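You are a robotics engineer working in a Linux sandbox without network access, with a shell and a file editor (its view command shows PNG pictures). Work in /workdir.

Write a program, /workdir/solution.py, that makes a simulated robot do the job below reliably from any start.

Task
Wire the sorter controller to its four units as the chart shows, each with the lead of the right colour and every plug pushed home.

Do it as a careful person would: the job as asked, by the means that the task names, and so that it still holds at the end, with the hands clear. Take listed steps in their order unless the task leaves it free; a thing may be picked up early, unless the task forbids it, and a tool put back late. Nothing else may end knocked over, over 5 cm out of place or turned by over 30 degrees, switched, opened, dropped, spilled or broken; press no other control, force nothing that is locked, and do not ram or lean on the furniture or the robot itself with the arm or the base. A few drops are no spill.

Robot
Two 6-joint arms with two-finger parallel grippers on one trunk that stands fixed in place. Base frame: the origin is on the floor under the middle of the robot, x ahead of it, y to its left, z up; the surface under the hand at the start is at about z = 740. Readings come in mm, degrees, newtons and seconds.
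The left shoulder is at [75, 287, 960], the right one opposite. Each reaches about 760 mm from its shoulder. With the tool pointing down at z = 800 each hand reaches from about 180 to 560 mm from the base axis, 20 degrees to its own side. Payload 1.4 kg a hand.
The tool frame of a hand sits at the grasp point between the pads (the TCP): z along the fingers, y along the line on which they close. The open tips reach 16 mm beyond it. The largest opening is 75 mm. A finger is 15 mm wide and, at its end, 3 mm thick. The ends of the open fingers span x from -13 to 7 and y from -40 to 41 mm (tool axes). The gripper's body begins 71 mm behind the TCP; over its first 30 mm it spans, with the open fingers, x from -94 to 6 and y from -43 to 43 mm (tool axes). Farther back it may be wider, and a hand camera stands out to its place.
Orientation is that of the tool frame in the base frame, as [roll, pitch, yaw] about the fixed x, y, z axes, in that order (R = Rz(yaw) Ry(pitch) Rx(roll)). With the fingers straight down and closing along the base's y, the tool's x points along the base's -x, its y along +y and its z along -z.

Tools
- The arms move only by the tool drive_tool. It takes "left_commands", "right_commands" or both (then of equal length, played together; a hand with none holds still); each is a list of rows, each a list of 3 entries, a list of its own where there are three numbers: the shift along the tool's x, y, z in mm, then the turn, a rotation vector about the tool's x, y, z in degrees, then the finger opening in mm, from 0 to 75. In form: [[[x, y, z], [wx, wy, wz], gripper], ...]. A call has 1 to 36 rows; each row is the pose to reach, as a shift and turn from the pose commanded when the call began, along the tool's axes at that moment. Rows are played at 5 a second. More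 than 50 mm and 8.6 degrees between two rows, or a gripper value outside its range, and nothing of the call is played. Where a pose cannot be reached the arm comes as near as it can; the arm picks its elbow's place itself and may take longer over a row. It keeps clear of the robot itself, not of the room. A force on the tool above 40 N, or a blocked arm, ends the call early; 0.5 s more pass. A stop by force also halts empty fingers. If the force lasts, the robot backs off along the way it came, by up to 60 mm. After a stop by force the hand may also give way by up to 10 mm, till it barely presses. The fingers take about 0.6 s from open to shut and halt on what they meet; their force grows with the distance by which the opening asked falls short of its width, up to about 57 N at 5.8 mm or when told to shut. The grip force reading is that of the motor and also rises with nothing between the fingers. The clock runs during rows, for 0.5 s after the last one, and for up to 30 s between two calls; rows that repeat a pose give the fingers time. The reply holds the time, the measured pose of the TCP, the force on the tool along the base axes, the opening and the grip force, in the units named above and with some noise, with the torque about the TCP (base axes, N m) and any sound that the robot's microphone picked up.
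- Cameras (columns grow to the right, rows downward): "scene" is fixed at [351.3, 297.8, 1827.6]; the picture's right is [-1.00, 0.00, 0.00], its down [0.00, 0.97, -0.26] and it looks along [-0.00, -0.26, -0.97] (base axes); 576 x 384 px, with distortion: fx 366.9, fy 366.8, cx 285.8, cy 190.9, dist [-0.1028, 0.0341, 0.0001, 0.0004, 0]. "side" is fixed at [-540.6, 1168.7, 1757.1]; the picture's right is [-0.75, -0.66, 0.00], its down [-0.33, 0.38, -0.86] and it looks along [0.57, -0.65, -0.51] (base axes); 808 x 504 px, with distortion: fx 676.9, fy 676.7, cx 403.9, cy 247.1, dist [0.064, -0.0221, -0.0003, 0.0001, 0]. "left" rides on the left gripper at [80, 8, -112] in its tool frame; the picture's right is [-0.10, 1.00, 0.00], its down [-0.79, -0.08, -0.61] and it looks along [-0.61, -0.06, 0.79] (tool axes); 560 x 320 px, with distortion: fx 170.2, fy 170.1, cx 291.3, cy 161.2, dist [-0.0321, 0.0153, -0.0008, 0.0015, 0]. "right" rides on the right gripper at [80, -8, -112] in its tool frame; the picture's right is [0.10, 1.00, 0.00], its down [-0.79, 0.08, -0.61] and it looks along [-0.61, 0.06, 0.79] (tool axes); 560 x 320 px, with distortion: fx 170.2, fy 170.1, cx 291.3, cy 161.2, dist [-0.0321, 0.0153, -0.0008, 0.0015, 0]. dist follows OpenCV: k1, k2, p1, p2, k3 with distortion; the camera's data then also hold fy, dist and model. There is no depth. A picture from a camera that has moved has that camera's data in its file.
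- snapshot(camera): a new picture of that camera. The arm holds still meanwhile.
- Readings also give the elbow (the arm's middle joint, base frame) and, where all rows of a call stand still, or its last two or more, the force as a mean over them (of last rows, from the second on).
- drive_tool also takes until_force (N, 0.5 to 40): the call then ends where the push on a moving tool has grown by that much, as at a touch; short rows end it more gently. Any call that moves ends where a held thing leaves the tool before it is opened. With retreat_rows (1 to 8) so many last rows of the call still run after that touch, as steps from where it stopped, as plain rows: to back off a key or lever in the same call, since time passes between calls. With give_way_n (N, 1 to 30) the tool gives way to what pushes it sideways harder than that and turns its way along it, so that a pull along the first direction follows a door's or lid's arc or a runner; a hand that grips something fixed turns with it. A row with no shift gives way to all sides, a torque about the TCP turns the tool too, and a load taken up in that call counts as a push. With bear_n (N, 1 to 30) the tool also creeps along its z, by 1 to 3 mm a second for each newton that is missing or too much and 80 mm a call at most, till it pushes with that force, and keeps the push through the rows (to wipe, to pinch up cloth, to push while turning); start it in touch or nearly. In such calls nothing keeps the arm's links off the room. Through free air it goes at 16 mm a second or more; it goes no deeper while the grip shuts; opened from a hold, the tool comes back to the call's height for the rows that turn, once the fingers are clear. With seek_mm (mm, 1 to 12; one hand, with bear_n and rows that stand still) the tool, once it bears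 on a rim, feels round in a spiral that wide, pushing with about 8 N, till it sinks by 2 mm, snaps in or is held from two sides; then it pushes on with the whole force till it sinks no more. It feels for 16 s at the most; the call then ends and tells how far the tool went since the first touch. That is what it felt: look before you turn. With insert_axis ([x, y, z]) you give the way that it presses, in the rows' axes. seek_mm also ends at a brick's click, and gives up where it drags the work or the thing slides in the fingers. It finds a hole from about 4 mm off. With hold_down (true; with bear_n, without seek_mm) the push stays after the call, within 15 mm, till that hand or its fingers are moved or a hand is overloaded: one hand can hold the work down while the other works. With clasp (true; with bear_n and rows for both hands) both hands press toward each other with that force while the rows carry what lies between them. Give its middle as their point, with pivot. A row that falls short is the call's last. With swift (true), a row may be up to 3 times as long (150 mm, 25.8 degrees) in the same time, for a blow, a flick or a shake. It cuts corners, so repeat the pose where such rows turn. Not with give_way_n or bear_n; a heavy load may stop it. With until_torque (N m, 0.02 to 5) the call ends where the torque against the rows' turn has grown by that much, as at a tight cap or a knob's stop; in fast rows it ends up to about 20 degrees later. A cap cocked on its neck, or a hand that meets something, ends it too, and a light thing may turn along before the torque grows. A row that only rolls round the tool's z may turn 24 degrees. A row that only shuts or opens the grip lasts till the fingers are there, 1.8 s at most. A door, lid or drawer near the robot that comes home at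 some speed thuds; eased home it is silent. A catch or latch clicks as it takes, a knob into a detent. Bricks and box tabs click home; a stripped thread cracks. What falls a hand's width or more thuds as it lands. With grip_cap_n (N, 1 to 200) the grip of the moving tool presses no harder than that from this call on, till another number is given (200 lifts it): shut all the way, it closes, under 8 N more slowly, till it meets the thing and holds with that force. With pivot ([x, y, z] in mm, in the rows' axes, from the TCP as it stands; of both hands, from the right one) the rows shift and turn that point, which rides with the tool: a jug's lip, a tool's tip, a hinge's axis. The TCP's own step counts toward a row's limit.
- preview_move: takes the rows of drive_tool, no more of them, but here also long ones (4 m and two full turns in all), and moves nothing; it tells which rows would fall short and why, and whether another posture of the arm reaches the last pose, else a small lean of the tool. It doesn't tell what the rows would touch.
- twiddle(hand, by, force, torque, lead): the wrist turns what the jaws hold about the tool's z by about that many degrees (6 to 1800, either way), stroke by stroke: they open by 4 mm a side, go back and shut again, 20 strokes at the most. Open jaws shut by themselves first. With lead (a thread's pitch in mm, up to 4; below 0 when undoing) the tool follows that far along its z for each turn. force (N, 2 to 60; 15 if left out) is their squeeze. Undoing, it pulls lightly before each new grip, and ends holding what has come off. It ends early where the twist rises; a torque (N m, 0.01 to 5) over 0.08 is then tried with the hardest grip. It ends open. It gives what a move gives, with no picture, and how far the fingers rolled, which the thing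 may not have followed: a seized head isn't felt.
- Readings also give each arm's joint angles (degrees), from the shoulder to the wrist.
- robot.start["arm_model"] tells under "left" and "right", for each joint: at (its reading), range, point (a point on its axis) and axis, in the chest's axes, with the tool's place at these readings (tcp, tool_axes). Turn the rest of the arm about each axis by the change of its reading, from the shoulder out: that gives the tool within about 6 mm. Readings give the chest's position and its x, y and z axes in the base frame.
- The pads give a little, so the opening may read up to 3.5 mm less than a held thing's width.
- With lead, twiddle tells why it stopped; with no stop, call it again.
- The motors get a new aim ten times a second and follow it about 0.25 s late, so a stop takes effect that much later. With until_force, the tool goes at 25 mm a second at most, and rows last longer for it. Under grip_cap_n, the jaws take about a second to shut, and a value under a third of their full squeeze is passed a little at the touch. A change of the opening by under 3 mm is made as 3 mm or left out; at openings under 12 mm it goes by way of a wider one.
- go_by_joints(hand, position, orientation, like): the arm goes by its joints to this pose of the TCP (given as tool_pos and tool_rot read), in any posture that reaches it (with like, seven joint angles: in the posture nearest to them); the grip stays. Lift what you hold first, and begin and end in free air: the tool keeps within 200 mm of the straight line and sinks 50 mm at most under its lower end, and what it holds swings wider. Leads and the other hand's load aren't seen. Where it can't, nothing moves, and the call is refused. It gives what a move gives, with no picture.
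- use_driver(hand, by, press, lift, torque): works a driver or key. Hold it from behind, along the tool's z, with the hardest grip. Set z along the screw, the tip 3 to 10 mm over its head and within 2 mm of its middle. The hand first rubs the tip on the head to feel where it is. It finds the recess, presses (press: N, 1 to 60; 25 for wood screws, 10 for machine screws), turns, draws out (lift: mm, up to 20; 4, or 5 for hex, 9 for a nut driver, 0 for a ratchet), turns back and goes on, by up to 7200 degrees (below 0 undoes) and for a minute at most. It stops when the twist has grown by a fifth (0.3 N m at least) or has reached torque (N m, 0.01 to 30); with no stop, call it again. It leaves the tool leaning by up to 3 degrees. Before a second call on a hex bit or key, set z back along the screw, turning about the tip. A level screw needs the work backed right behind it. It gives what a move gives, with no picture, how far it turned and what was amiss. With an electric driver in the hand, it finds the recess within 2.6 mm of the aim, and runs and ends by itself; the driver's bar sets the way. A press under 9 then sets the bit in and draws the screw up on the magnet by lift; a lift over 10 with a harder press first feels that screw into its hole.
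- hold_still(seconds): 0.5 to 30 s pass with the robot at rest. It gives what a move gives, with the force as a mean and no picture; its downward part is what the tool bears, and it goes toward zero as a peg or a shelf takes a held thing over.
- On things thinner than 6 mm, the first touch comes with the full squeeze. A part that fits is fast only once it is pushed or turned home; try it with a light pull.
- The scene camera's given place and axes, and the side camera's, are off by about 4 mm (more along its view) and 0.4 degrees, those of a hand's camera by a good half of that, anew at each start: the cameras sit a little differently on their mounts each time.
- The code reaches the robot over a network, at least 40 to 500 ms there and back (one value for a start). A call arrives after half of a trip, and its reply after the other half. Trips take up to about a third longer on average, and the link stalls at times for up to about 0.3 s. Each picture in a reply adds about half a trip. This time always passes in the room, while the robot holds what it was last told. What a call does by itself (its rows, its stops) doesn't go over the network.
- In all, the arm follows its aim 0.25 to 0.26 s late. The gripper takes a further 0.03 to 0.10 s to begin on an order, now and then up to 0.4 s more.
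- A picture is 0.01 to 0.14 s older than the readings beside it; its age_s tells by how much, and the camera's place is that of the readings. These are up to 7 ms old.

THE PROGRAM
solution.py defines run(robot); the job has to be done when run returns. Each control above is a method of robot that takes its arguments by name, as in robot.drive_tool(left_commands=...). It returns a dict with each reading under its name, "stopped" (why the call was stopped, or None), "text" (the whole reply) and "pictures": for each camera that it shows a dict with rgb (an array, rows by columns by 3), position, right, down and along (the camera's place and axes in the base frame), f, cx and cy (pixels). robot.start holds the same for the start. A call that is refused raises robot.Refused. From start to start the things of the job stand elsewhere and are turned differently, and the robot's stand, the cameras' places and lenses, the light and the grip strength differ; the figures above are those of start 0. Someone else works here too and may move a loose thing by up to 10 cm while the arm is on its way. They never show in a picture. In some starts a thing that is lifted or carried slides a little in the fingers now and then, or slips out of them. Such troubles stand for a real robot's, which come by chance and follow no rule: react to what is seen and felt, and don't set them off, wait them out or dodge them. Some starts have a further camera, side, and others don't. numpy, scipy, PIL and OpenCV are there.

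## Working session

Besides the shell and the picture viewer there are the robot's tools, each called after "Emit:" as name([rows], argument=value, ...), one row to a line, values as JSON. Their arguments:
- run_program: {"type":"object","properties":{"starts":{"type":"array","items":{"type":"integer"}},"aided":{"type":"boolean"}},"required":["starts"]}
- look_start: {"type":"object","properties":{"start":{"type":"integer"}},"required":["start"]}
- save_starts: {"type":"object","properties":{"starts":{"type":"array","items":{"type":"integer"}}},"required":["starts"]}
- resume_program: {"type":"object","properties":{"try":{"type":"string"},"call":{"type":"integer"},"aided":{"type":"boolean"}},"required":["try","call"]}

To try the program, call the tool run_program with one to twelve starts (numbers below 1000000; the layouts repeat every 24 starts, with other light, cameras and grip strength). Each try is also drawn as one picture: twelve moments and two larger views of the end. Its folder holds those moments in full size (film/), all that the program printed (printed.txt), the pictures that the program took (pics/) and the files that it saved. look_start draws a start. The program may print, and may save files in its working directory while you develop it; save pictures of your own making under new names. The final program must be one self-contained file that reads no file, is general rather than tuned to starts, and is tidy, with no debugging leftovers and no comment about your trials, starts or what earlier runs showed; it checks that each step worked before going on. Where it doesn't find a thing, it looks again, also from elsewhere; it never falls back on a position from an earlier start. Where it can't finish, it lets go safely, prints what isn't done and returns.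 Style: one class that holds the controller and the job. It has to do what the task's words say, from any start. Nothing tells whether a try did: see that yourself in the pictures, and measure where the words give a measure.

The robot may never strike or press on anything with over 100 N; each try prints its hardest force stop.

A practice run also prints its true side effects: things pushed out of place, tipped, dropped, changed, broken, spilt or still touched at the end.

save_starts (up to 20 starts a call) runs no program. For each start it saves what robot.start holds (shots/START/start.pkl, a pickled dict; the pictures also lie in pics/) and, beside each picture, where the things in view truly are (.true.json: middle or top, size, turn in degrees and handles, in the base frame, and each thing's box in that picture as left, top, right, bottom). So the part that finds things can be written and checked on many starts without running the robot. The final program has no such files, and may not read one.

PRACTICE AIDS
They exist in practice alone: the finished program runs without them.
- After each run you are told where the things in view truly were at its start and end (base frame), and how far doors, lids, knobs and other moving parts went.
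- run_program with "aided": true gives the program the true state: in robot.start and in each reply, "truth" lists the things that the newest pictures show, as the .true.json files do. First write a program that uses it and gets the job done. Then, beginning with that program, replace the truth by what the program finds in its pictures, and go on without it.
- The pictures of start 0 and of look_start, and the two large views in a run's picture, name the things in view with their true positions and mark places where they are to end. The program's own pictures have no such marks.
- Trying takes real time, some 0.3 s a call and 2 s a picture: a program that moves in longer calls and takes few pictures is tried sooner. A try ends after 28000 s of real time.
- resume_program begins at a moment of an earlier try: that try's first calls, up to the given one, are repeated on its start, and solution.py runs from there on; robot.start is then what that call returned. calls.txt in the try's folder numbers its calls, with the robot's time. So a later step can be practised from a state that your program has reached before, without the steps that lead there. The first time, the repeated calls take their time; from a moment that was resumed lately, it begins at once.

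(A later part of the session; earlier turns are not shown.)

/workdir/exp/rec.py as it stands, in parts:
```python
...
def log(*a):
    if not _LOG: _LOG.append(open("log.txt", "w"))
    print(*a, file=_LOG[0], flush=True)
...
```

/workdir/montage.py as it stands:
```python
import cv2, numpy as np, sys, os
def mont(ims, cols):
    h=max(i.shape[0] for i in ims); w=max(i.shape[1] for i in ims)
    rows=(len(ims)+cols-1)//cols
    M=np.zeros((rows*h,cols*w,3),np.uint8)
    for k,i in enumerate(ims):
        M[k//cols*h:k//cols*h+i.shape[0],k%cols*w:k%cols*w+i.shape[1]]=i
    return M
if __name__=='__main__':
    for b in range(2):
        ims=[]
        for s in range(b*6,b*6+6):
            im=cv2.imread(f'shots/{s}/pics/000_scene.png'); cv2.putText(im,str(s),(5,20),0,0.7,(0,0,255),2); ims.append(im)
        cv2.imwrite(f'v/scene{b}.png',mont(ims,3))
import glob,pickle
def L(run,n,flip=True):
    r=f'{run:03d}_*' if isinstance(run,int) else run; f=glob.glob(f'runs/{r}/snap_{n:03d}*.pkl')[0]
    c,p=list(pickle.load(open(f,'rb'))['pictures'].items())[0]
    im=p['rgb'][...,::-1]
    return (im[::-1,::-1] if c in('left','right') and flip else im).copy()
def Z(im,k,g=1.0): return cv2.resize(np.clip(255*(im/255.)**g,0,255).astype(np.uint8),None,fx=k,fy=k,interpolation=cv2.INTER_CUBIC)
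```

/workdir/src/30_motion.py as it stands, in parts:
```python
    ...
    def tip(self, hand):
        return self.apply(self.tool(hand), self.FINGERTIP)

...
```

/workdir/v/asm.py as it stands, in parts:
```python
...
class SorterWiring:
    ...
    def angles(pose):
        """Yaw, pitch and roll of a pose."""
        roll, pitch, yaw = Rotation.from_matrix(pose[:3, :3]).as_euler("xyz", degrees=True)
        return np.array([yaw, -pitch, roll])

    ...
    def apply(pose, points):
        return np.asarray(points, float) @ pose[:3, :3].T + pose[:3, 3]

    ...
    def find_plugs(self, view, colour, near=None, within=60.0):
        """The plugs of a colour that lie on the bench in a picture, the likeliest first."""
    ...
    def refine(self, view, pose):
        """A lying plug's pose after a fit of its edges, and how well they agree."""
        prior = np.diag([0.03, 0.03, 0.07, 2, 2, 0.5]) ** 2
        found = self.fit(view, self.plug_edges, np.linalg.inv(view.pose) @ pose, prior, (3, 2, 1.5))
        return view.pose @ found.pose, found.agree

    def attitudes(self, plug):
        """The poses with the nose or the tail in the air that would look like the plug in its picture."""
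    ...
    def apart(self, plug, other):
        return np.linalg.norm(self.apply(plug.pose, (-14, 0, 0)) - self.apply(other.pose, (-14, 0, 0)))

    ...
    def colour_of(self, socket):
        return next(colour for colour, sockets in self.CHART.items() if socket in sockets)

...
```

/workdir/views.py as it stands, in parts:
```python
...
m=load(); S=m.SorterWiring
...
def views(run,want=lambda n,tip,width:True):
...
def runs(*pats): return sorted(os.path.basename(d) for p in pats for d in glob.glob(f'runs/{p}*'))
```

```bash
cd /workdir && cat src/80_job*
```

```text
    # ------------------------------------------------------------------ handling plugs

    def holds_plug(self, hand):
        return 11.0 < self.reading[hand + "_width"] < 17.5

    def let_go(self, hand, opening=28.0):
        """Opens the fingers and draws the hand back and up."""
        self.set_fingers(hand, opening, grip_cap_n=200)
        x = self.tip(hand)[0]
        self.move(hand, self.pose((-4 if x > -120 else 4, 0, 22)) @ self.tool(hand), *self.way_up(hand), step=16)

    def hover(self, hand, pose, opening):
        """Takes the empty hand to a pose in free air; one that was parked gets its bearings there."""
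        was_parked = self.arms[hand].parked
        self.travel(hand, pose, opening)
        if was_parked:
            self.look(hand)

    def pick(self, plug, grasp):
        """Takes a plug from the bench; gives its pose in the tool frame, or None."""
        hand = grasp.hand
        self.hover(hand, self.grasp_path(plug.pose, grasp)[0], grasp.opening)
        for station, step in ((1, 24), (2, 8)):
            self.move(hand, self.grasp_path(plug.pose, grasp)[station], step=step)
            if not self.follow_plug(self.look(hand), plug) or not self.fit_fingers(plug, grasp):
                return None
            self.arms[hand].opening = grasp.opening
        if not self.close_on(plug.pose, grasp):
            return None
        view = self.look(hand)
        grip = np.linalg.inv(self.tool(hand)) @ plug.pose
        squared = self.pose(self.apply(grip, (-19, 0, 0)) * (1, 0, 1)) @ np.diag([-1.0, 1, -1, 1])
        pitch = np.degrees(np.arctan2(-grip[2, 0], -grip[0, 0]))
        return self.measure_grip(view, squared @ self.pose(pitch=pitch) @ self.pose((19, 0, 0)), ())

    def close_on(self, pose, grasp):
        """Goes the last of the way to a plug and shuts the fingers; tells whether they hold it."""
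        hand = grasp.hand
        for _ in range(3):
            self.move(hand, self.grasp_pose(pose, grasp), step=4.5)
            self.look(hand)
            miss = self.apply(np.linalg.inv(pose), self.tip(hand)) - self.GRIP
            touches = self.reading[hand + "_wrist_force"][2] > 6
            log(self.robot.n, "   miss", f1(miss), self.reading[hand + "_wrist_force"])  # dbg
            if abs(miss[0]) < 3.5 and abs(miss[1] - grasp.aside) < 4 and (miss[2] < 2.5 or touches):
                break
        if touches:
            self.move(hand, self.tool(hand))
        if miss[2] < 6.5:
            self.set_fingers(hand, 0.0, grip_cap_n=200)
            log(self.robot.n, "   shut", self.reading[hand + "_width"], self.reading[hand + "_grasp_force"])  # dbg
        if not self.holds_plug(hand):
            self.let_go(hand, grasp.opening)
        return self.holds_plug(hand)

    def measure_grip(self, view, grip, slips=((0, 2.5), (0, -2.5), (-12, 0), (-6, 0), (6, 0), (12, -1), (18, -2))):
        """Where the held plug sits in the tool frame; it may have slipped from its grip by a pitch and a rise."""
        def fitted(start, spread):
            found = self.fit(view, self.plug_edges, np.linalg.inv(view.on_tool) @ start, np.diag(spread) ** 2,
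                             (2.5, 2, 1.5), np.ones_like(view.free))
            return view.on_tool @ found.pose, found.agree

        def merit(fit):
            slip = np.linalg.inv(grip) @ fit[0]
            odds = 0.03 * abs(self.angles(slip)[1]) + 0.05 * abs(slip[2, 3]) + 0.5 * max(0, slip[2, 3] - 2)
            return np.log(self.cross_edges(view, fit[0]) + 0.025).sum() + fit[1] - odds

        fits = [fitted(grip @ self.pose((0, y, 0)), (0.01, 0.01, 0.01, 0.3, 1.2, 0.5)) for y in (0, -2.2, 2.2)]
        best = max(fits, key=lambda fit: fit[1] + 0.05 * (fit is fits[0]))
        grip = grip @ self.pose((0, (np.linalg.inv(grip) @ best[0])[1, 3], 0))
        fits = [fitted(grip, (0.01, 0.035, 0.01, 1.0, 0.7, 1.2))]
        fits += [fitted(grip @ self.pose((0, 0, rise), 0, pitch), (0.01, 0.06, 0.01, 0.7, 0.7, 1.2)) for pitch, rise in slips]
        found, agree = max(fits, key=lambda fit: merit(fit) + 0.25 * (fit is fits[0]))
        D = np.linalg.inv(grip) @ found; log(self.robot.n, "   grip", f1(D[:3, 3]), f1(self.angles(D)), "%.2f" % agree, "tip", f1(self.apply(np.linalg.inv(found), self.FINGERTIP)), "row %.2f" % view.match.agree); self.robot.note("grip", view.pose @ np.linalg.inv(view.on_tool) @ found)  # dbg
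        return found if agree > 0.5 else grip

    def cross_edges(self, view, grip):
        """The contrast at the three edges of a held plug that tell its pitch."""
        contrasts = []
        for x, z, across in ((-0.4, 6.6, (1, 3, 5)), (-27.6, 6.6, (4, 5, 6)), (-27.6, -6.6, (4, 5, 6))):
            edge = self.grid([x], np.sort(np.outer((-1, 1), across), None), [z])
            pixels = self.project(view, self.apply(np.linalg.inv(view.on_tool) @ grip, edge))
            normal = 0.8 * self.unit(pixels[-1] - pixels[0])[::-1] * (-1, 1)
            sides = [self.sample(view.tone, pixels + way * normal, cv2.INTER_CUBIC) for way in (1, -1)]
            contrasts.append(np.linalg.norm(np.mean(sides[0] - sides[1], axis=0)))
        return np.array(contrasts)

    def draw_out(self, hand, grip):
        """The pose, nose down and as far back as can be, in which a held plug is out from under a lead."""
        pose = self.tool(hand) @ grip
        nose, (yaw, pitch, _) = self.apply(pose, (13, 0, 2)), self.angles(pose)
        for back in (45, 35, 25, 15, 0):
            pose = self.pose(nose, yaw) @ self.pose((-back, 0, 0), 0, min(pitch, -16)) @ self.pose((-13, 0, 0))
            tool = pose @ np.linalg.inv(grip)
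            if self.ease(hand, tool) > -5 and self.clearance(tool, 15) > 4:
                return [pose]
        return []

    def carry(self, hand, grip, place, crossed=False):
        """Takes the held plug over the others to a pose; a crossed one is first drawn out from under the lead."""
        stations = [self.tool(hand) @ grip] + (self.draw_out(hand, grip) if crossed else [])
        x, y, z = stations[-1][:3, 3]
        back = min(x - 12, -55) if x > -100 else x + 6
        height = self.CARRY_HEIGHT if abs(y - place[1, 3]) > 15 else max(place[2, 3], 30) + 5
        stations.append(self.pose((back - x, 0, max(0, 30 - z))) @ stations[-1])
        stations.append(self.pose((0, 0, height - stations[-1][2, 3])) @ stations[-1])
        stations.append(self.pose((min(0, -65 - place[0, 3]), 0, height - place[2, 3])) @ place)
        self.move(hand, *[station @ np.linalg.inv(grip) for station in (*stations[1:], place)], step=18)
        return self.holds_plug(hand)

    def put_down(self, hand, grip, plug, socket, crossed=False):
        """Lays the held plug on a clear place, to be taken afresh."""
        tilt = np.degrees(np.arctan2(grip[2, 0], -grip[2, 2]))
        low_tilt = np.clip(tilt, 20, 42)
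        spot = self.free_spot(plug, socket, hand, low_tilt) @ self.pose(pitch=low_tilt - tilt)
        lowest = np.vstack([self.grid(*zip(*self.body_solid())), self.apply(np.linalg.inv(grip), self.FINGERTIP)])
        spot[2, 3] += 1 - self.apply(spot, lowest)[:, 2].min()
        log(self.robot.n, "put down", f1(spot[:3, 3]), round(tilt))  # dbg
        if self.carry(hand, grip, self.pose((0, 0, 14)) @ spot, crossed):
            self.look(hand)
            self.move(hand, spot @ np.linalg.inv(grip), step=6)
        self.release(hand, grip, plug)

    def release(self, hand, grip, plug):
        """Lets go, and expects the plug on the bench below the hand."""
        plug.pose = self.pose((*(self.tool(hand) @ grip)[:2, 3], 7))
        self.let_go(hand, 30.0)

    def plan_pinch(self, plug):
        """A way to pinch a plug's lead: the hand, its pose and opening and the length up to the plug; or None."""
        view, course, options = plug.view, self.trace(plug), []
        shown = np.convolve(course[:, 3], np.ones(5) / 5, "same")
        for number, (x, y, heading, _) in enumerate(course):
            around = self.apply(self.pose((x, y, 3), heading), self.grid(np.arange(-12, 13, 3.0), np.arange(-20, 21, 2.0), [0]))
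            crowd = self.sample(view.others[plug.colour], self.pixels(view, around)).mean()
            cost = 4 * number + 1500 * crowd + 100 * (1 - shown[number])
            if number > 2 and shown[number] > 0.35 and crowd < 0.1 and x > -205:
                options += [(cost + abs(skew) + 1.5 * abs(roll) + abs(tilt - 25), number, skew, tilt, roll)
                            for skew in (0, -20, 20, -35, 35) for roll in (0, -14, 14, -26, 26) for tilt in (25, 5, 40)]
        for _, number, skew, tilt, roll in sorted(options):
            x, y, heading, _ = course[number]
            pose, opening = self.hand_pose((x, y, 0), heading + skew, tilt, roll), 28 - abs(roll) / 3
            rooms = (self.clearance(self.pose((0, 0, up)) @ pose, opening) for up in (0, 30, 60))
            if all(room > 5 for room in rooms) and self.elbow_room(pose, opening, None) > 3:
                hand, ease = self.best_hand(pose)
                if ease > 0:
                    log(self.robot.n, "haul", hand, number, f1(course[number]), skew, tilt, roll)  # dbg
                    return SimpleNamespace(hand=hand, pose=pose, opening=opening, length=46 + 6 * number)
        log(self.robot.n, "no haul", f1(shown))  # dbg
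        return None

    def haul(self, plug, socket):
        """Draws a plug that the fingers cannot get at to a clear place by its lead."""
        pinch = self.plan_pinch(plug)
        if pinch is None:
            return False
        hand, spot = pinch.hand, self.free_spot(plug, socket, pinch.hand, 25)
        self.hover(hand, self.pose((0, 0, self.FREE_HEIGHT)) @ pinch.pose, pinch.opening)
        for up, step in ((25, 16), (-2, 6)):
            self.move(hand, self.pose((0, 0, up)) @ pinch.pose, step=step)
            self.look(hand)
        if self.tip(hand)[2] > 0.5:
            self.move(hand, self.pose((0, 0, -4)) @ pinch.pose, step=6)
        self.set_fingers(hand, 0.0, grip_cap_n=20)
        log(self.robot.n, "   pinch", self.reading[hand + "_width"], f1(self.tip(hand)))  # dbg
        pinched = self.holds_lead(hand, plug.colour)
        if pinched:
            back = min(pinch.length, spot[0, 3] + 175)
            aside = np.sqrt(pinch.length ** 2 - back ** 2) * np.sign(self.tip(hand)[1] - plug.pose[1, 3])
            end = self.hand_pose((spot[0, 3] - back, spot[1, 3] + aside, 10), 0, 12)
            self.move(hand, self.pose((-15, 0, 10)) @ pinch.pose, end, step=12)
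            plug.pose = spot
        self.let_go(hand, pinch.opening)
        return pinched

    def holds_lead(self, hand, colour):
        """Whether the shut fingers hold a single lead, and no lead of another colour runs out of them."""
        view, tool = self.look(hand), self.tool(hand)
        ahead = self.pose((*self.tip(hand)[:2], 2.5), np.degrees(np.arctan2(-tool[0, 1], tool[1, 1])))
        pixels = self.pixels(view, self.apply(ahead, self.grid((5, 8, 11), np.arange(-3, 3.1, 1.0), [0])))
        shares = {other: self.sample(view.colours[other], pixels).mean() for other in self.CHART}
        log(self.robot.n, "   pinched", {c: round(float(v), 2) for c, v in shares.items()})  # dbg
        return 0.8 < self.reading[hand + "_width"] < 4.8 and max(shares.values()) <= max(shares[colour], 0.15)

    # ------------------------------------------------------------------ plugging in

    def pin_place(self, hand, pin, socket):
        """Where the pin's end is, from the middle of the socket's mouth."""
        return (np.linalg.inv(self.socket_pose(socket)) @ self.tool(hand) @ pin)[:3, 3]

    def press_pin(self, hand, pin, socket, places, pushes, pitches=0.0):
        poses = [self.socket_pose(socket, *place) @ self.pose(pitch=pitch) @ np.linalg.inv(pin)
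                 for place, pitch in zip(places, np.broadcast_to(pitches, len(places)))]
        return self.press(hand, poses, pushes, pin[:3, 3])

    def feel_for_socket(self, hand, pin, socket, height, side):
        """Rubs the pin to and fro over the box's face toward a height; tells whether the socket caught it."""
        x, y, z = self.pin_place(hand, pin, socket)
        sweep = side * np.r_[8 * np.sin(np.arange(1, 18) * np.pi / 4), 11, 13, 13]
        heights = np.interp(np.arange(len(sweep)), (1, 14), (z, height))
        self.press_pin(hand, pin, socket, np.c_[np.full(len(sweep), x), sweep, heights], np.full(len(sweep), 2.5))
        log(self.robot.n, "   feel", height, f1((x, y, z)), f1(self.pin_place(hand, pin, socket)))  # dbg
        return abs(self.pin_place(hand, pin, socket)[1]) < 3.8

    def push(self, hand, pin, socket, force, rock=0.0):
        """One straight push, or pull, that rises to a force and falls off again; tells whether nothing stopped it.

        At the full force the plug may be rocked up and down by some degrees, which frees it if it binds.
        """
        rocking = rock * np.sin(np.arange(1, 16) * np.pi / 8) if rock else np.zeros(0)
        shares = np.r_[0.15, 0.45, 0.75, 1, np.ones(len(rocking)), 1, 0.65, 0.3, 0.1]
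        places = self.pin_place(hand, pin, socket) + np.outer(np.minimum(1.4 * np.arange(len(shares)), 4), (np.sign(force), 0, 0))
        went_on = self.press_pin(hand, pin, socket, places, shares * force, np.pad(rocking, 4))
        log(self.robot.n, "   push", force, rock, f1(self.pin_place(hand, pin, socket)), self.heard)  # dbg
        return went_on

    def push_home(self, hand, pin, socket, entered=False):
        """Pushes a plug in, harder and then rocking it, until it snaps; tells whether it has entered its socket."""
        start = self.pin_place(hand, pin, socket)[0]
        self.heard.discard("snap")
        for force, rock in ((22, 0), (27, 0), (27, 6), (27, -10)):
            if not self.push(hand, pin, socket, force, rock):
                self.push(hand, pin, socket, 16)
            if "snap" in self.heard:
                self.latched.add(socket)
            entered = entered or socket in self.latched or self.pin_place(hand, pin, socket)[0] > start + 1.8
            if socket in self.latched or not entered:
                break
        return entered

    def leave_seated(self, hand, pin, socket):
        """Takes the push off a plug, lets go and looks how it sits."""
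        self.press(hand, [self.tool(hand)] * 2, (0, 0), pin[:3, 3])
        self.let_go(hand)
        self.seated[socket] = 0.0 if socket in self.latched else self.seated.get(socket, 3.0)
        self.inspect(self.SOCKETS[socket] + (40 if hand == "left" else -40))

    def insert(self, hand, grip, socket):
        """Brings the held plug into its socket; gives its pin's pose in the tool frame, or None."""
        for _ in range(2):
            grip[:] = self.measure_grip(self.look(hand), grip)
            pin = grip @ self.pose((self.PIN[self.colour_of(socket)], 0, 0))
            if not self.suits(hand, grip, socket):
                return None
            self.move(hand, self.socket_pose(socket, -7) @ np.linalg.inv(pin), step=7)
            trim = (self.pin_place(hand, pin, socket) - (-7, 0, 0)) * 0.6
            self.look(hand)
            self.move(hand, self.socket_pose(socket, *(-trim + (1, 0, 0))) @ np.linalg.inv(pin), step=2.5)
            log(self.robot.n, "   trim", f1(trim))  # dbg
            for number, height in enumerate((0, 2.5, -2.5, 5, -5)):
                if self.feel_for_socket(hand, pin, socket, height, (-1) ** number) and self.push_home(hand, pin, socket):
                    return pin
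                if not self.holds_plug(hand) or self.arms[hand].adrift:
                    break
            self.draw_back(hand, grip, socket)
        return None

    def draw_back(self, hand, grip, socket):
        """Draws the held plug straight back from its socket."""
        places = (self.socket_pose(socket, self.STAND_OFF[0]), self.socket_pose(socket, *self.STAND_OFF))
        self.move(hand, *[place @ np.linalg.inv(grip) for place in places], step=7)
        if self.arms[hand].adrift:
            self.resync(hand)

    def take_seated(self, socket):
        """Grips the plug in a socket; gives the hand and the plug's pose in the tool frame, or None for that."""
        pose = self.socket_pose(socket, -max(0.0, self.seated[socket]))
        grasp = self.new_grasp(hand=self.best_hand(self.seat_pose(socket))[0])
        self.hover(grasp.hand, self.grasp_pose(pose, grasp, 25, 80), grasp.opening)
        self.move(grasp.hand, self.grasp_pose(pose, grasp, 8, 20), step=16)
        self.look(grasp.hand)
        return grasp.hand, np.linalg.inv(self.tool(grasp.hand)) @ pose if self.close_on(pose, grasp) else None

    def push_again(self, socket):
        """Pushes home a plug that stands out of its socket."""
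        log(self.robot.n, "== push again", socket, self.reading["t"])  # dbg
        hand, grip = self.take_seated(socket)
        if grip is None:
            self.inspect(self.SOCKETS[socket])
            return
        pin = grip @ self.pose((self.PIN[self.colour_of(socket)], 0, 0))
        self.push_home(hand, pin, socket, entered=True)
        self.leave_seated(hand, pin, socket)

    def unplug(self, socket):
        """Takes a plug out again and lays it aside."""
        log(self.robot.n, "== unplug", socket, self.reading["t"])  # dbg
        hand, grip = self.take_seated(socket)
        if grip is not None:
            pin = grip @ self.pose((self.PIN[self.colour_of(socket)], 0, 0))
            for force in (14, 21, 28):
                if not self.push(hand, pin, socket, -force) or self.pin_place(hand, pin, socket)[0] < -4:
                    break
            self.draw_back(hand, grip, socket)
            plug = SimpleNamespace(colour=self.colour_of(socket), pose=self.tool(hand) @ grip)
            if self.holds_plug(hand) and plug.pose[0, 3] < -20:
                self.put_down(hand, grip, plug, socket)
            else:
                self.let_go(hand)
        self.heard.discard("pop")
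        self.latched.discard(socket)
        self.inspect(self.SOCKETS[socket])

    # ------------------------------------------------------------------ the job

    def rescue(self, socket, plug):
        """Gets at a plug that cannot be taken, by its lead or by unplugging the one above; tells whether that helped."""
        self.misses[socket] = 0
        self.rescues[socket] += 1
        above = min(self.seated, key=lambda other: self.lane_gap(other, plug.pose), default=None)
        if self.rescues[socket] % 2 == 0 and above and self.lane_gap(above, plug.pose) < 45:
            self.waits_for[above] = socket
            self.unplug(above)
            return above not in self.seated and self.rescues[socket] < 5
        return self.haul(plug, socket) and self.rescues[socket] < 3

    def handle(self, socket, plug, plug_in):
        """One try at bringing a plug into its socket, or out of the way; tells whether the job got further."""
        log(self.robot.n, "== connect" if plug_in else "== shift", socket, self.reading["t"])  # dbg
        grasp = self.plan_grasp(plug, socket)
        if grasp is None or self.misses[socket] >= 3:
            return self.rescue(socket, plug)
        log(self.robot.n, "pick", vars(grasp), "%.2f" % self.crossed(plug.view, plug))  # dbg
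        hand, crossed, grip = grasp.hand, self.crossed(plug.view, plug) > 0.05, self.pick(plug, grasp)
        if grip is None:
            self.misses[socket] += 1
            return False
        if not (plug_in and self.suits(hand, grip, socket)):
            self.put_down(hand, grip, plug, socket, crossed)
            return not plug_in or grasp.tilt < 30
        arrived = self.carry(hand, grip, self.socket_pose(socket, *self.STAND_OFF), crossed)
        pin = self.insert(hand, grip, socket) if arrived else None
        if pin is not None:
            self.loose[plug.colour] = [other for other in self.loose[plug.colour] if other is not plug]
            self.leave_seated(hand, pin, socket)
        elif self.holds_plug(hand):
            plug.pose = self.socket_pose(socket)
            self.put_down(hand, grip, plug, socket)
        else:
            self.release(hand, grip, plug)
        return socket in self.seated

    def fill_next(self):
        """Looks at the plug that is next, and handles the one that is next after that look."""
        planned = self.next_step()[0]
        socket, plug_in, plug = planned, True, self.locate(planned)
        if plug is not None:
            socket, plug_in = self.next_step()
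            plug = plug if socket == planned else self.locate(socket)
        self.shifts[socket] += not plug_in
        if plug is None:
            self.failures[socket] += 3
            self.inspect(self.SOCKETS[socket])
        elif not self.handle(socket, plug, plug_in):
            self.failures[socket] += 1

    def inspect_row(self):
        self.heard.discard("pop")
        for y in sorted((240, 0, -240), reverse=self.arms["right"].parked):
            self.inspect(y)

    def proud(self):
        """The sockets, worth another push, whose plugs stand out or were not heard to snap."""
        return [socket for socket, gap in self.seated.items()
                if self.pushes[socket] < (5 if gap > self.HOME else 0 if socket in self.latched else 2)]

    def find_bench(self):
        """Finds the row of boxes and looks along it at the leads; tells whether it was found."""
        for camera in [camera for camera in ("scene", "side", "scene") if camera in self.robot.start["pictures"]]:
            row, score = self.find_row(camera)
            log(self.robot.n, "row", camera, f1(row[:3, 3]), "%.2f" % score)  # dbg
            if score > 0.8:
                self.row = row
                views = [self.view_from(self.view_pose(-90, y), self.HANDS[y < 0]) for y in (370, 100, -100, -370)]
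                if any(view.placed for view in views):
                    return True
            for hand in self.HANDS:
                self.park(hand)
        return False

    def fill_sockets(self):
        """Works until a look along the whole row shows every plug home, or nothing is left to try."""
        inspected = False
        for _ in range(self.MOST_STEPS):
            proud = self.proud()
            if "pop" in self.heard or not (proud or self.open_sockets() or inspected):
                self.inspect_row()
                inspected = True
                continue
            if proud:
                self.pushes[proud[0]] += 1
                stuck = self.pushes[proud[0]] == 3 and proud[0] not in self.latched
                (self.unplug if stuck else self.push_again)(proud[0])
            elif self.open_sockets():
                self.fill_next()
            else:
                return
            inspected = False

    def wire(self):
        try:
            if self.find_bench():
                self.fill_sockets()
            for hand in self.HANDS:
                self.park(hand)
        except self.robot.Refused as refusal:
            print("A move was refused:", refusal)
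            for hand in self.HANDS:
                self.let_go(hand)
        undone = [socket for socket in self.SOCKETS if self.seated.get(socket, np.inf) > self.HOME]
        print("Not plugged home: " + ", ".join(undone) if undone else "All eight plugs are home.")
        log("END", self.reading["t"], undone, self.failures, self.shifts)  # dbg
```

```bash
cd /workdir && cat t_fol.py mk.py sm.py; cat dev.py
```

```text
"""follow_plug on the recorded picks against the truth"""
from views import *
import sys,time,re
from t_push import raw
m.verbose=False
for run in runs(*sys.argv[1:]):
    L=open(f'runs/{run}/log.txt').read().splitlines(); picks=[]
    for i,l in enumerate(L):
        w=l.split()
        if len(w)>1 and w[1]=='pick':
            fs=[int(x.split()[0]) for x in L[i+1:i+4] if 'follow' in x]; picks.append((int(w[0]),L[i-1].split()[-2],fs))
    need={n for p in picks for n in [p[0]]+p[2]}; V={v.n:(J,v) for J,v in views(run,lambda n,t,w:n in need)}
    for n,s,fs in picks:
        if n not in V or not fs: continue
        J,v=V[n]; c=J.colour_of(s); tip=S.apply(V[fs[0]][1].tool,S.FINGERTIP)
        found=J.find_plugs(v,c,tip[:2]+(35,0),90)
        if not found: print(run[4:],n,s,'not found'); continue
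        p=found[0]; out=[]; bad=False
        for k in [n]+fs:
            ok=True if k==n else J.follow_plug(V[k][1],p)
            T=min((P for cc,P in V[k][1].truth if cc==c),key=lambda P:np.linalg.norm(P[:3,3]-p.pose[:3,3]))
            d=S.angles(p.pose)-S.angles(T); e=S.apply(np.linalg.inv(T),S.apply(p.pose,S.GRIP))-S.GRIP
            out.append('%s y%.0f p%.0f e%s'%('' if ok else 'LOST',d[0],d[1],e.round().astype(int)))
        if not ok or abs(d[0])>8 or abs(d[1])>6 or np.abs(e).max()>5: print(run[4:],n,s,'true',S.angles(T)[:2].round(),*out,sep=' | ')
    print(run,len(picks),'picks',flush=True)
"""build solution.py: no argument = final (debug lines stripped), else with the recorder and exp/ARG.py"""
import sys, dev
s=dev.source()
if len(sys.argv)>1:
    s+=open('exp/rec.py').read()+open(f'exp/{sys.argv[1]}.py').read()
else:
    s=''.join(l for l in s.splitlines(True) if not l.rstrip().endswith('# dbg'))+open('exp/final.py').read()
compile(s,'solution.py','exec'); open('solution.py','w').write(s); print(len(s.splitlines()),'lines')
"""short account of runs"""
import sys,re,glob
for pat in sys.argv[1:]:
  for f in sorted(glob.glob(f'runs/{pat}/log.txt')):
    out=[]
    for l in open(f):
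        w=l.split()
        if '==' in l: out.append(f"\n {w[0]} {' '.join(w[2:-1]).replace('connect ','')}:")
        elif w[0]=='END' or 'Traceback' in l or 'Error' in l: out.append('\n'+l.strip())
        elif len(w)<2: pass
        elif w[1]=='pick':
            d=eval(l[l.index('{'):l.index('}')+1]); out.append(d['hand'][0]+(str([d[k] for k in('tilt','slant','opening','aside','roll')]).replace(' ','') if (d['tilt'],d['slant'],d['opening'],d['roll'])!=(38,1,34,0) else '')+('X' if float(w[-1])>.05 else ''))
        elif w[1]=='shut': out.append('w'+w[2])
        elif w[1]=='grip':
            p=float(re.findall(r'\[([^\]]*)\]',l)[1].split()[1])
            if abs(p)>4: out.append('pitch%d'%p)
        elif w[1]=='feel': out.append('f')
        elif w[1]=='push': out.append('p'+w[2]+('r' if w[3] not in('0','0.0') and w[3][0]!='[' else '')+('!' if 'snap' in l else ''))
        elif w[1]=='STOP': out.append('STOP('+' '.join(w[2:])[:28]+')')
        elif w[1]=='heard' and 'snap' not in l: out.append('HEARD('+' '.join(w[2:])[:24]+')')
        elif w[1] in('haul','no'): out.append(' '.join(w[1:4]))
        elif w[1]=='pinch': out.append('pinch'+w[2])
        elif w[1]=='put': out.append('put'+','.join(w[3:5]).replace('.0',''))
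        elif w[1]=='seat' and (float(w[3])>1.2 or float(w[4])<.5 or float(w[5])<-.1): out.append('seat'+','.join(w[2:6]))
    t=' '.join(out); t=re.sub(r'\n (\d+) (\w+): (\w)(\S*) w1[345]\.\d( f)+( p2\d)* p(\d+)! (?=\n)',r'\1\2\4 ok, ',t)
    print(f.split('/')[1],t)
"""offline helpers: assemble the class, replay saved pictures"""
import glob, pickle, types, numpy as np, cv2, os
np.set_printoptions(precision=2,suppress=True,linewidth=200)
def source(parts=None):
    return ''.join(open(f).read() for f in sorted(glob.glob('/workdir/src/*.py')))
def load():
    m=types.ModuleType('sol'); m.log=lambda *a:(print(*a) if m.verbose else None); m.verbose=False; m.f1=lambda a:'[' + ' '.join('%.1f' % x for x in a) + ']'; exec(compile(source(),'/workdir/v/asm.py','exec'),m.__dict__); open('/workdir/v/asm.py','w').write(source()); return m
class Fake:
    def __init__(s,start): s.start=start; s.next=None
    n=0
    def note(s,*a): pass
    def snapshot(s,camera): return s.next
def draw(J,view,edges,pose,im,k,col=(0,255,0)):
    e=edges(np.linalg.inv(pose)[:3,3],1.5); uv=J.project(view,J.apply(pose,e[:,:3]))
    for a in uv:
        if a[0]>-999: cv2.circle(im,tuple(np.int32(((a+.5)*k-.5)*8)),7,col,-1,cv2.LINE_AA,3)
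def big(view,k): return cv2.resize(np.uint8(255*view.rgb[...,::-1]**.8),None,fx=k,fy=k,interpolation=cv2.INTER_CUBIC)
def records(run):
    f=open(glob.glob(f'/workdir/runs/{run}/rec.pkl')[0],'rb'); out=[]
    while True:
        try: out.append(pickle.load(f))
        except EOFError: return [r for r in out if not isinstance(r[2],str)]
class Replay:
    class Refused(Exception): pass
    class Ended(BaseException): pass
    def __init__(s,run): s.rec=records(run); s.start=s.rec[0][2]; s.n=0
    def note(s,*a): pass
    def __getattr__(s,name):
        def call(**kw):
            s.n+=1
            if s.n>=len(s.rec) or s.rec[s.n][0]!=name: raise s.Ended(f'{s.n} {name}')
            o=s.rec[s.n][2]
            if isinstance(o,str): raise s.Refused(o)
            return o
        return call
def replay_views(m,run,upto=10**9):
    """runs look() over every hand picture of a recorded run"""
    R=records(run); f=Fake(R[0][2]); J=m.SorterWiring(f); out={}
    for n,(name,kw,o) in enumerate(R[:upto+1]):
        if n==0 or isinstance(o,str): continue
        if name=='snapshot':
            f.next=o
            if kw['camera']=='scene': J.row,_=J.find_row('scene')
            elif kw['camera'] in J.HANDS: out[n]=J.look(kw['camera']); out[n].tool=J.tool(kw['camera']); out[n].reading=J.reading
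        elif 't' in o: J.reading=o
    return J,out
def zoom(J,v,P,K=8,size=(300,220),extra=()):
    im=big(v,K); 
    raw=im.copy(); draw(J,v,J.plug_edges,np.linalg.inv(v.pose)@P,im,K)
    for pts in extra:
        for a in J.pixels(v,J.apply(P,pts)): cv2.circle(im,tuple(np.int32((a+.5)*K)),2,(255,0,255),-1)
    c=np.int32(J.pixels(v,J.apply(P,[(-14,0,0)]))[0]*K); c=np.clip(c,size,[560*K-size[0],320*K-size[1]])
    return [i[c[1]-size[1]:c[1]+size[1],c[0]-size[0]:c[0]+size[0]][::-1,::-1] for i in (raw,im)]
```

```bash
cd /workdir && cat views.py exp/job.py exp/final.py exp/rec.py; ls runs | tr '\n' ' '; df -h /workdir | tail -1
```

```text
"""hand views of recorded runs with the camera poses that the program found, and the truth"""
from dev import *
from t_truth import plugs,row_of
from montage import mont
m=load(); S=m.SorterWiring
def notes(run):
    f=open(f'runs/{run}/notes.pkl','rb'); out=[]
    while True:
        try: out.append(pickle.load(f))
        except EOFError: return out
def views(run,want=lambda n,tip,width:True):
    R=records(run); row=row_of(run); f=Fake(R[0][2]); J=S(f); looks={n:v for n,t,v in notes(run) if t=='look'}; known={}
    for n,(name,kw,o) in enumerate(R):
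        if isinstance(o,str): continue
        if name!='snapshot' and 't' in o: J.reading=o
        if n in looks:
            P,T,agree,placed,seated=looks[n][:5]; h=kw['camera']
            if not want(n,S.apply(T,S.FINGERTIP),J.reading[h+'_width']): continue
            f.next=o; v=J.hand_view(h); v.pose=P; v.tool=T; J.seated=dict.fromkeys(seated,0.); v.placed=placed
            v.match=types.SimpleNamespace(agree=agree); v.n=n; v.hand=h; v.width=J.reading[h+'_width']
            J.sort_colours(v,J.bench_mask(v)); J.mark_white(v); J.mark_crossings(v)
            v.truth=[(c,S.pose(p,a,t)) for c,p,a,t in plugs(o,row)]
            yield J,v
def runs(*pats): return sorted(os.path.basename(d) for p in pats for d in glob.glob(f'runs/{p}*'))
def run(robot):
    J = SorterWiring(Recorder(robot))
    try:
        J.wire()
    except Exception:
        log(_tb.format_exc()); raise


def run(robot):
    SorterWiring(robot).wire()


# ---------------------------------------------------------------- development recorder
import pickle as _pickle, time as _time, traceback as _tb
np.set_printoptions(precision=1, suppress=True, linewidth=220)
_LOG = []
def log(*a):
    if not _LOG: _LOG.append(open("log.txt", "w"))
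    print(*a, file=_LOG[0], flush=True)
class Recorder:
    def __init__(s, robot):
        s.r = robot; s.start = robot.start; s.Refused = robot.Refused; s.n = 0; s.g = open("notes.pkl", "wb")
        s.f = open("rec.pkl", "wb"); _pickle.dump(("start", {}, s.start), s.f)
    def note(s, tag, value):
        _pickle.dump((s.n, tag, value), s.g); s.g.flush()
    def __getattr__(s, name):
        def call(**kw):
            try:
                o = getattr(s.r, name)(**kw)
            except s.Refused as e:
                _pickle.dump((name, kw, "REFUSED " + str(e)), s.f); log("REFUSED", name, e); raise
            s.n += 1
            _pickle.dump((name, kw, dict(o)), s.f); s.f.flush()
            return o
        return call
def f1(a): return '[' + ' '.join('%.1f' % x for x in a) + ']'
002_start1 004_start0 005_start8 006_start10 006_start3 007_start0 007_start1 007_start10 007_start11 007_start2 007_start3 007_start4 007_start5 007_start6 007_start7 007_start8 007_start9 008_start2 009_start2 010_start2 010_start7 011_start2 012_start12 012_start19 012_start2 012_start20 013_start0 013_start12 013_start20 013_start7 014_start3 015_start3 016_start12 016_start20 016_start3 016_start5 016_start7 016_start9 017_start0 017_start1 017_start11 017_start14 017_start15 017_start17 017_start18 017_start3 017_start5 017_start7 017_start8 017_start9 /dev/vda        252G  5.5G   76G   7% /
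```

```bash
cd /workdir && cat > t_fol2.py <<'E'
"""all candidate fits of follow_plug with their errors, for choosing a rule"""
from views import *
import sys,time,re
m.verbose=False
OUT=[]
for run in runs(*sys.argv[2:]):
    L=open(f'runs/{run}/log.txt').read().splitlines(); picks=[]
    for i,l in enumerate(L):
        w=l.split()
        if len(w)>1 and w[1]=='pick':
            fs=[int(x.split()[0]) for x in L[i+1:i+4] if 'follow' in x]; picks.append((int(w[0]),L[i-1].split()[-2],fs))
    need={n for p in picks for n in [p[0]]+p[2]}; V={v.n:(J,v) for J,v in views(run,lambda n,t,w:n in need)}
    for n,s,fs in picks:
        if n not in V or not fs or s not in S.SOCKETS: continue
        J,v=V[n]; c=J.colour_of(s); tip=S.apply(V[fs[0]][1].tool,S.FINGERTIP)
        found=J.find_plugs(v,c,tip[:2]+(35,0),90)
        if not found: continue
        p=found[0]
        def err(k,pose):
            T=min((P for cc,P in V[k][1].truth if cc==c),key=lambda P:np.linalg.norm(P[:3,3]-pose[:3,3]))
            d=S.angles(pose)-S.angles(T); e=S.apply(np.linalg.inv(T),S.apply(pose,S.GRIP))-S.GRIP
            return np.r_[(d[0]+180)%360-180,d[1],e,S.angles(T)[:2]]
        rec=dict(run=run,n=n,s=s,c=c,first=(err(n,p.pose),J.refine(v,p.pose)[1],p.score),steps=[])
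        for k in fs:
            view=V[k][1]
            seen=[o for o in J.find_plugs(view,c,p.pose[:2,3],45) if o.score>1.4]
            fits=[J.refine(view,o.pose) for o in [p]+seen[:1]]
            def full(f): return (err(k,f[0]),f[1],J.refine(v,f[0])[1],np.linalg.norm(J.refine(v,f[0])[0][:3,3]-f[0][:3,3]),(np.linalg.inv(p.pose)@f[0])[:3,3])
            st=dict(k=k,before=err(k,p.pose),plain=[full(f) for f in fits],seen=[(err(k,o.pose),o.score) for o in seen[:1]],row=view.match.agree)
            pose,agree=max(fits,key=lambda f:f[1])
            if agree<0.76: st['tilted']=[full(J.refine(view,q)) for q in J.attitudes(p)]
            if agree>0.68: p.pose=pose
            elif seen and J.apart(seen[0],p)>6: p.pose=seen[0].pose
            st['after']=err(k,p.pose); rec['steps'].append(st)
        OUT.append(rec)
pickle.dump(OUT,open(sys.argv[1],'wb'))
E
(time python3 t_fol2.py v/fol_a.pkl 017_start0 017_start1 017_start3 017_start5) 2>&1 | tail -4 &
(time python3 t_fol2.py v/fol_b.pkl 017_start7 017_start8 017_start9 016_) 2>&1 | tail -4; wait
```

```text
real	3m38.239s
user	3m33.602s
sys	0m1.466s

real	3m51.525s
user	4m1.042s
sys	0m1.680s
```

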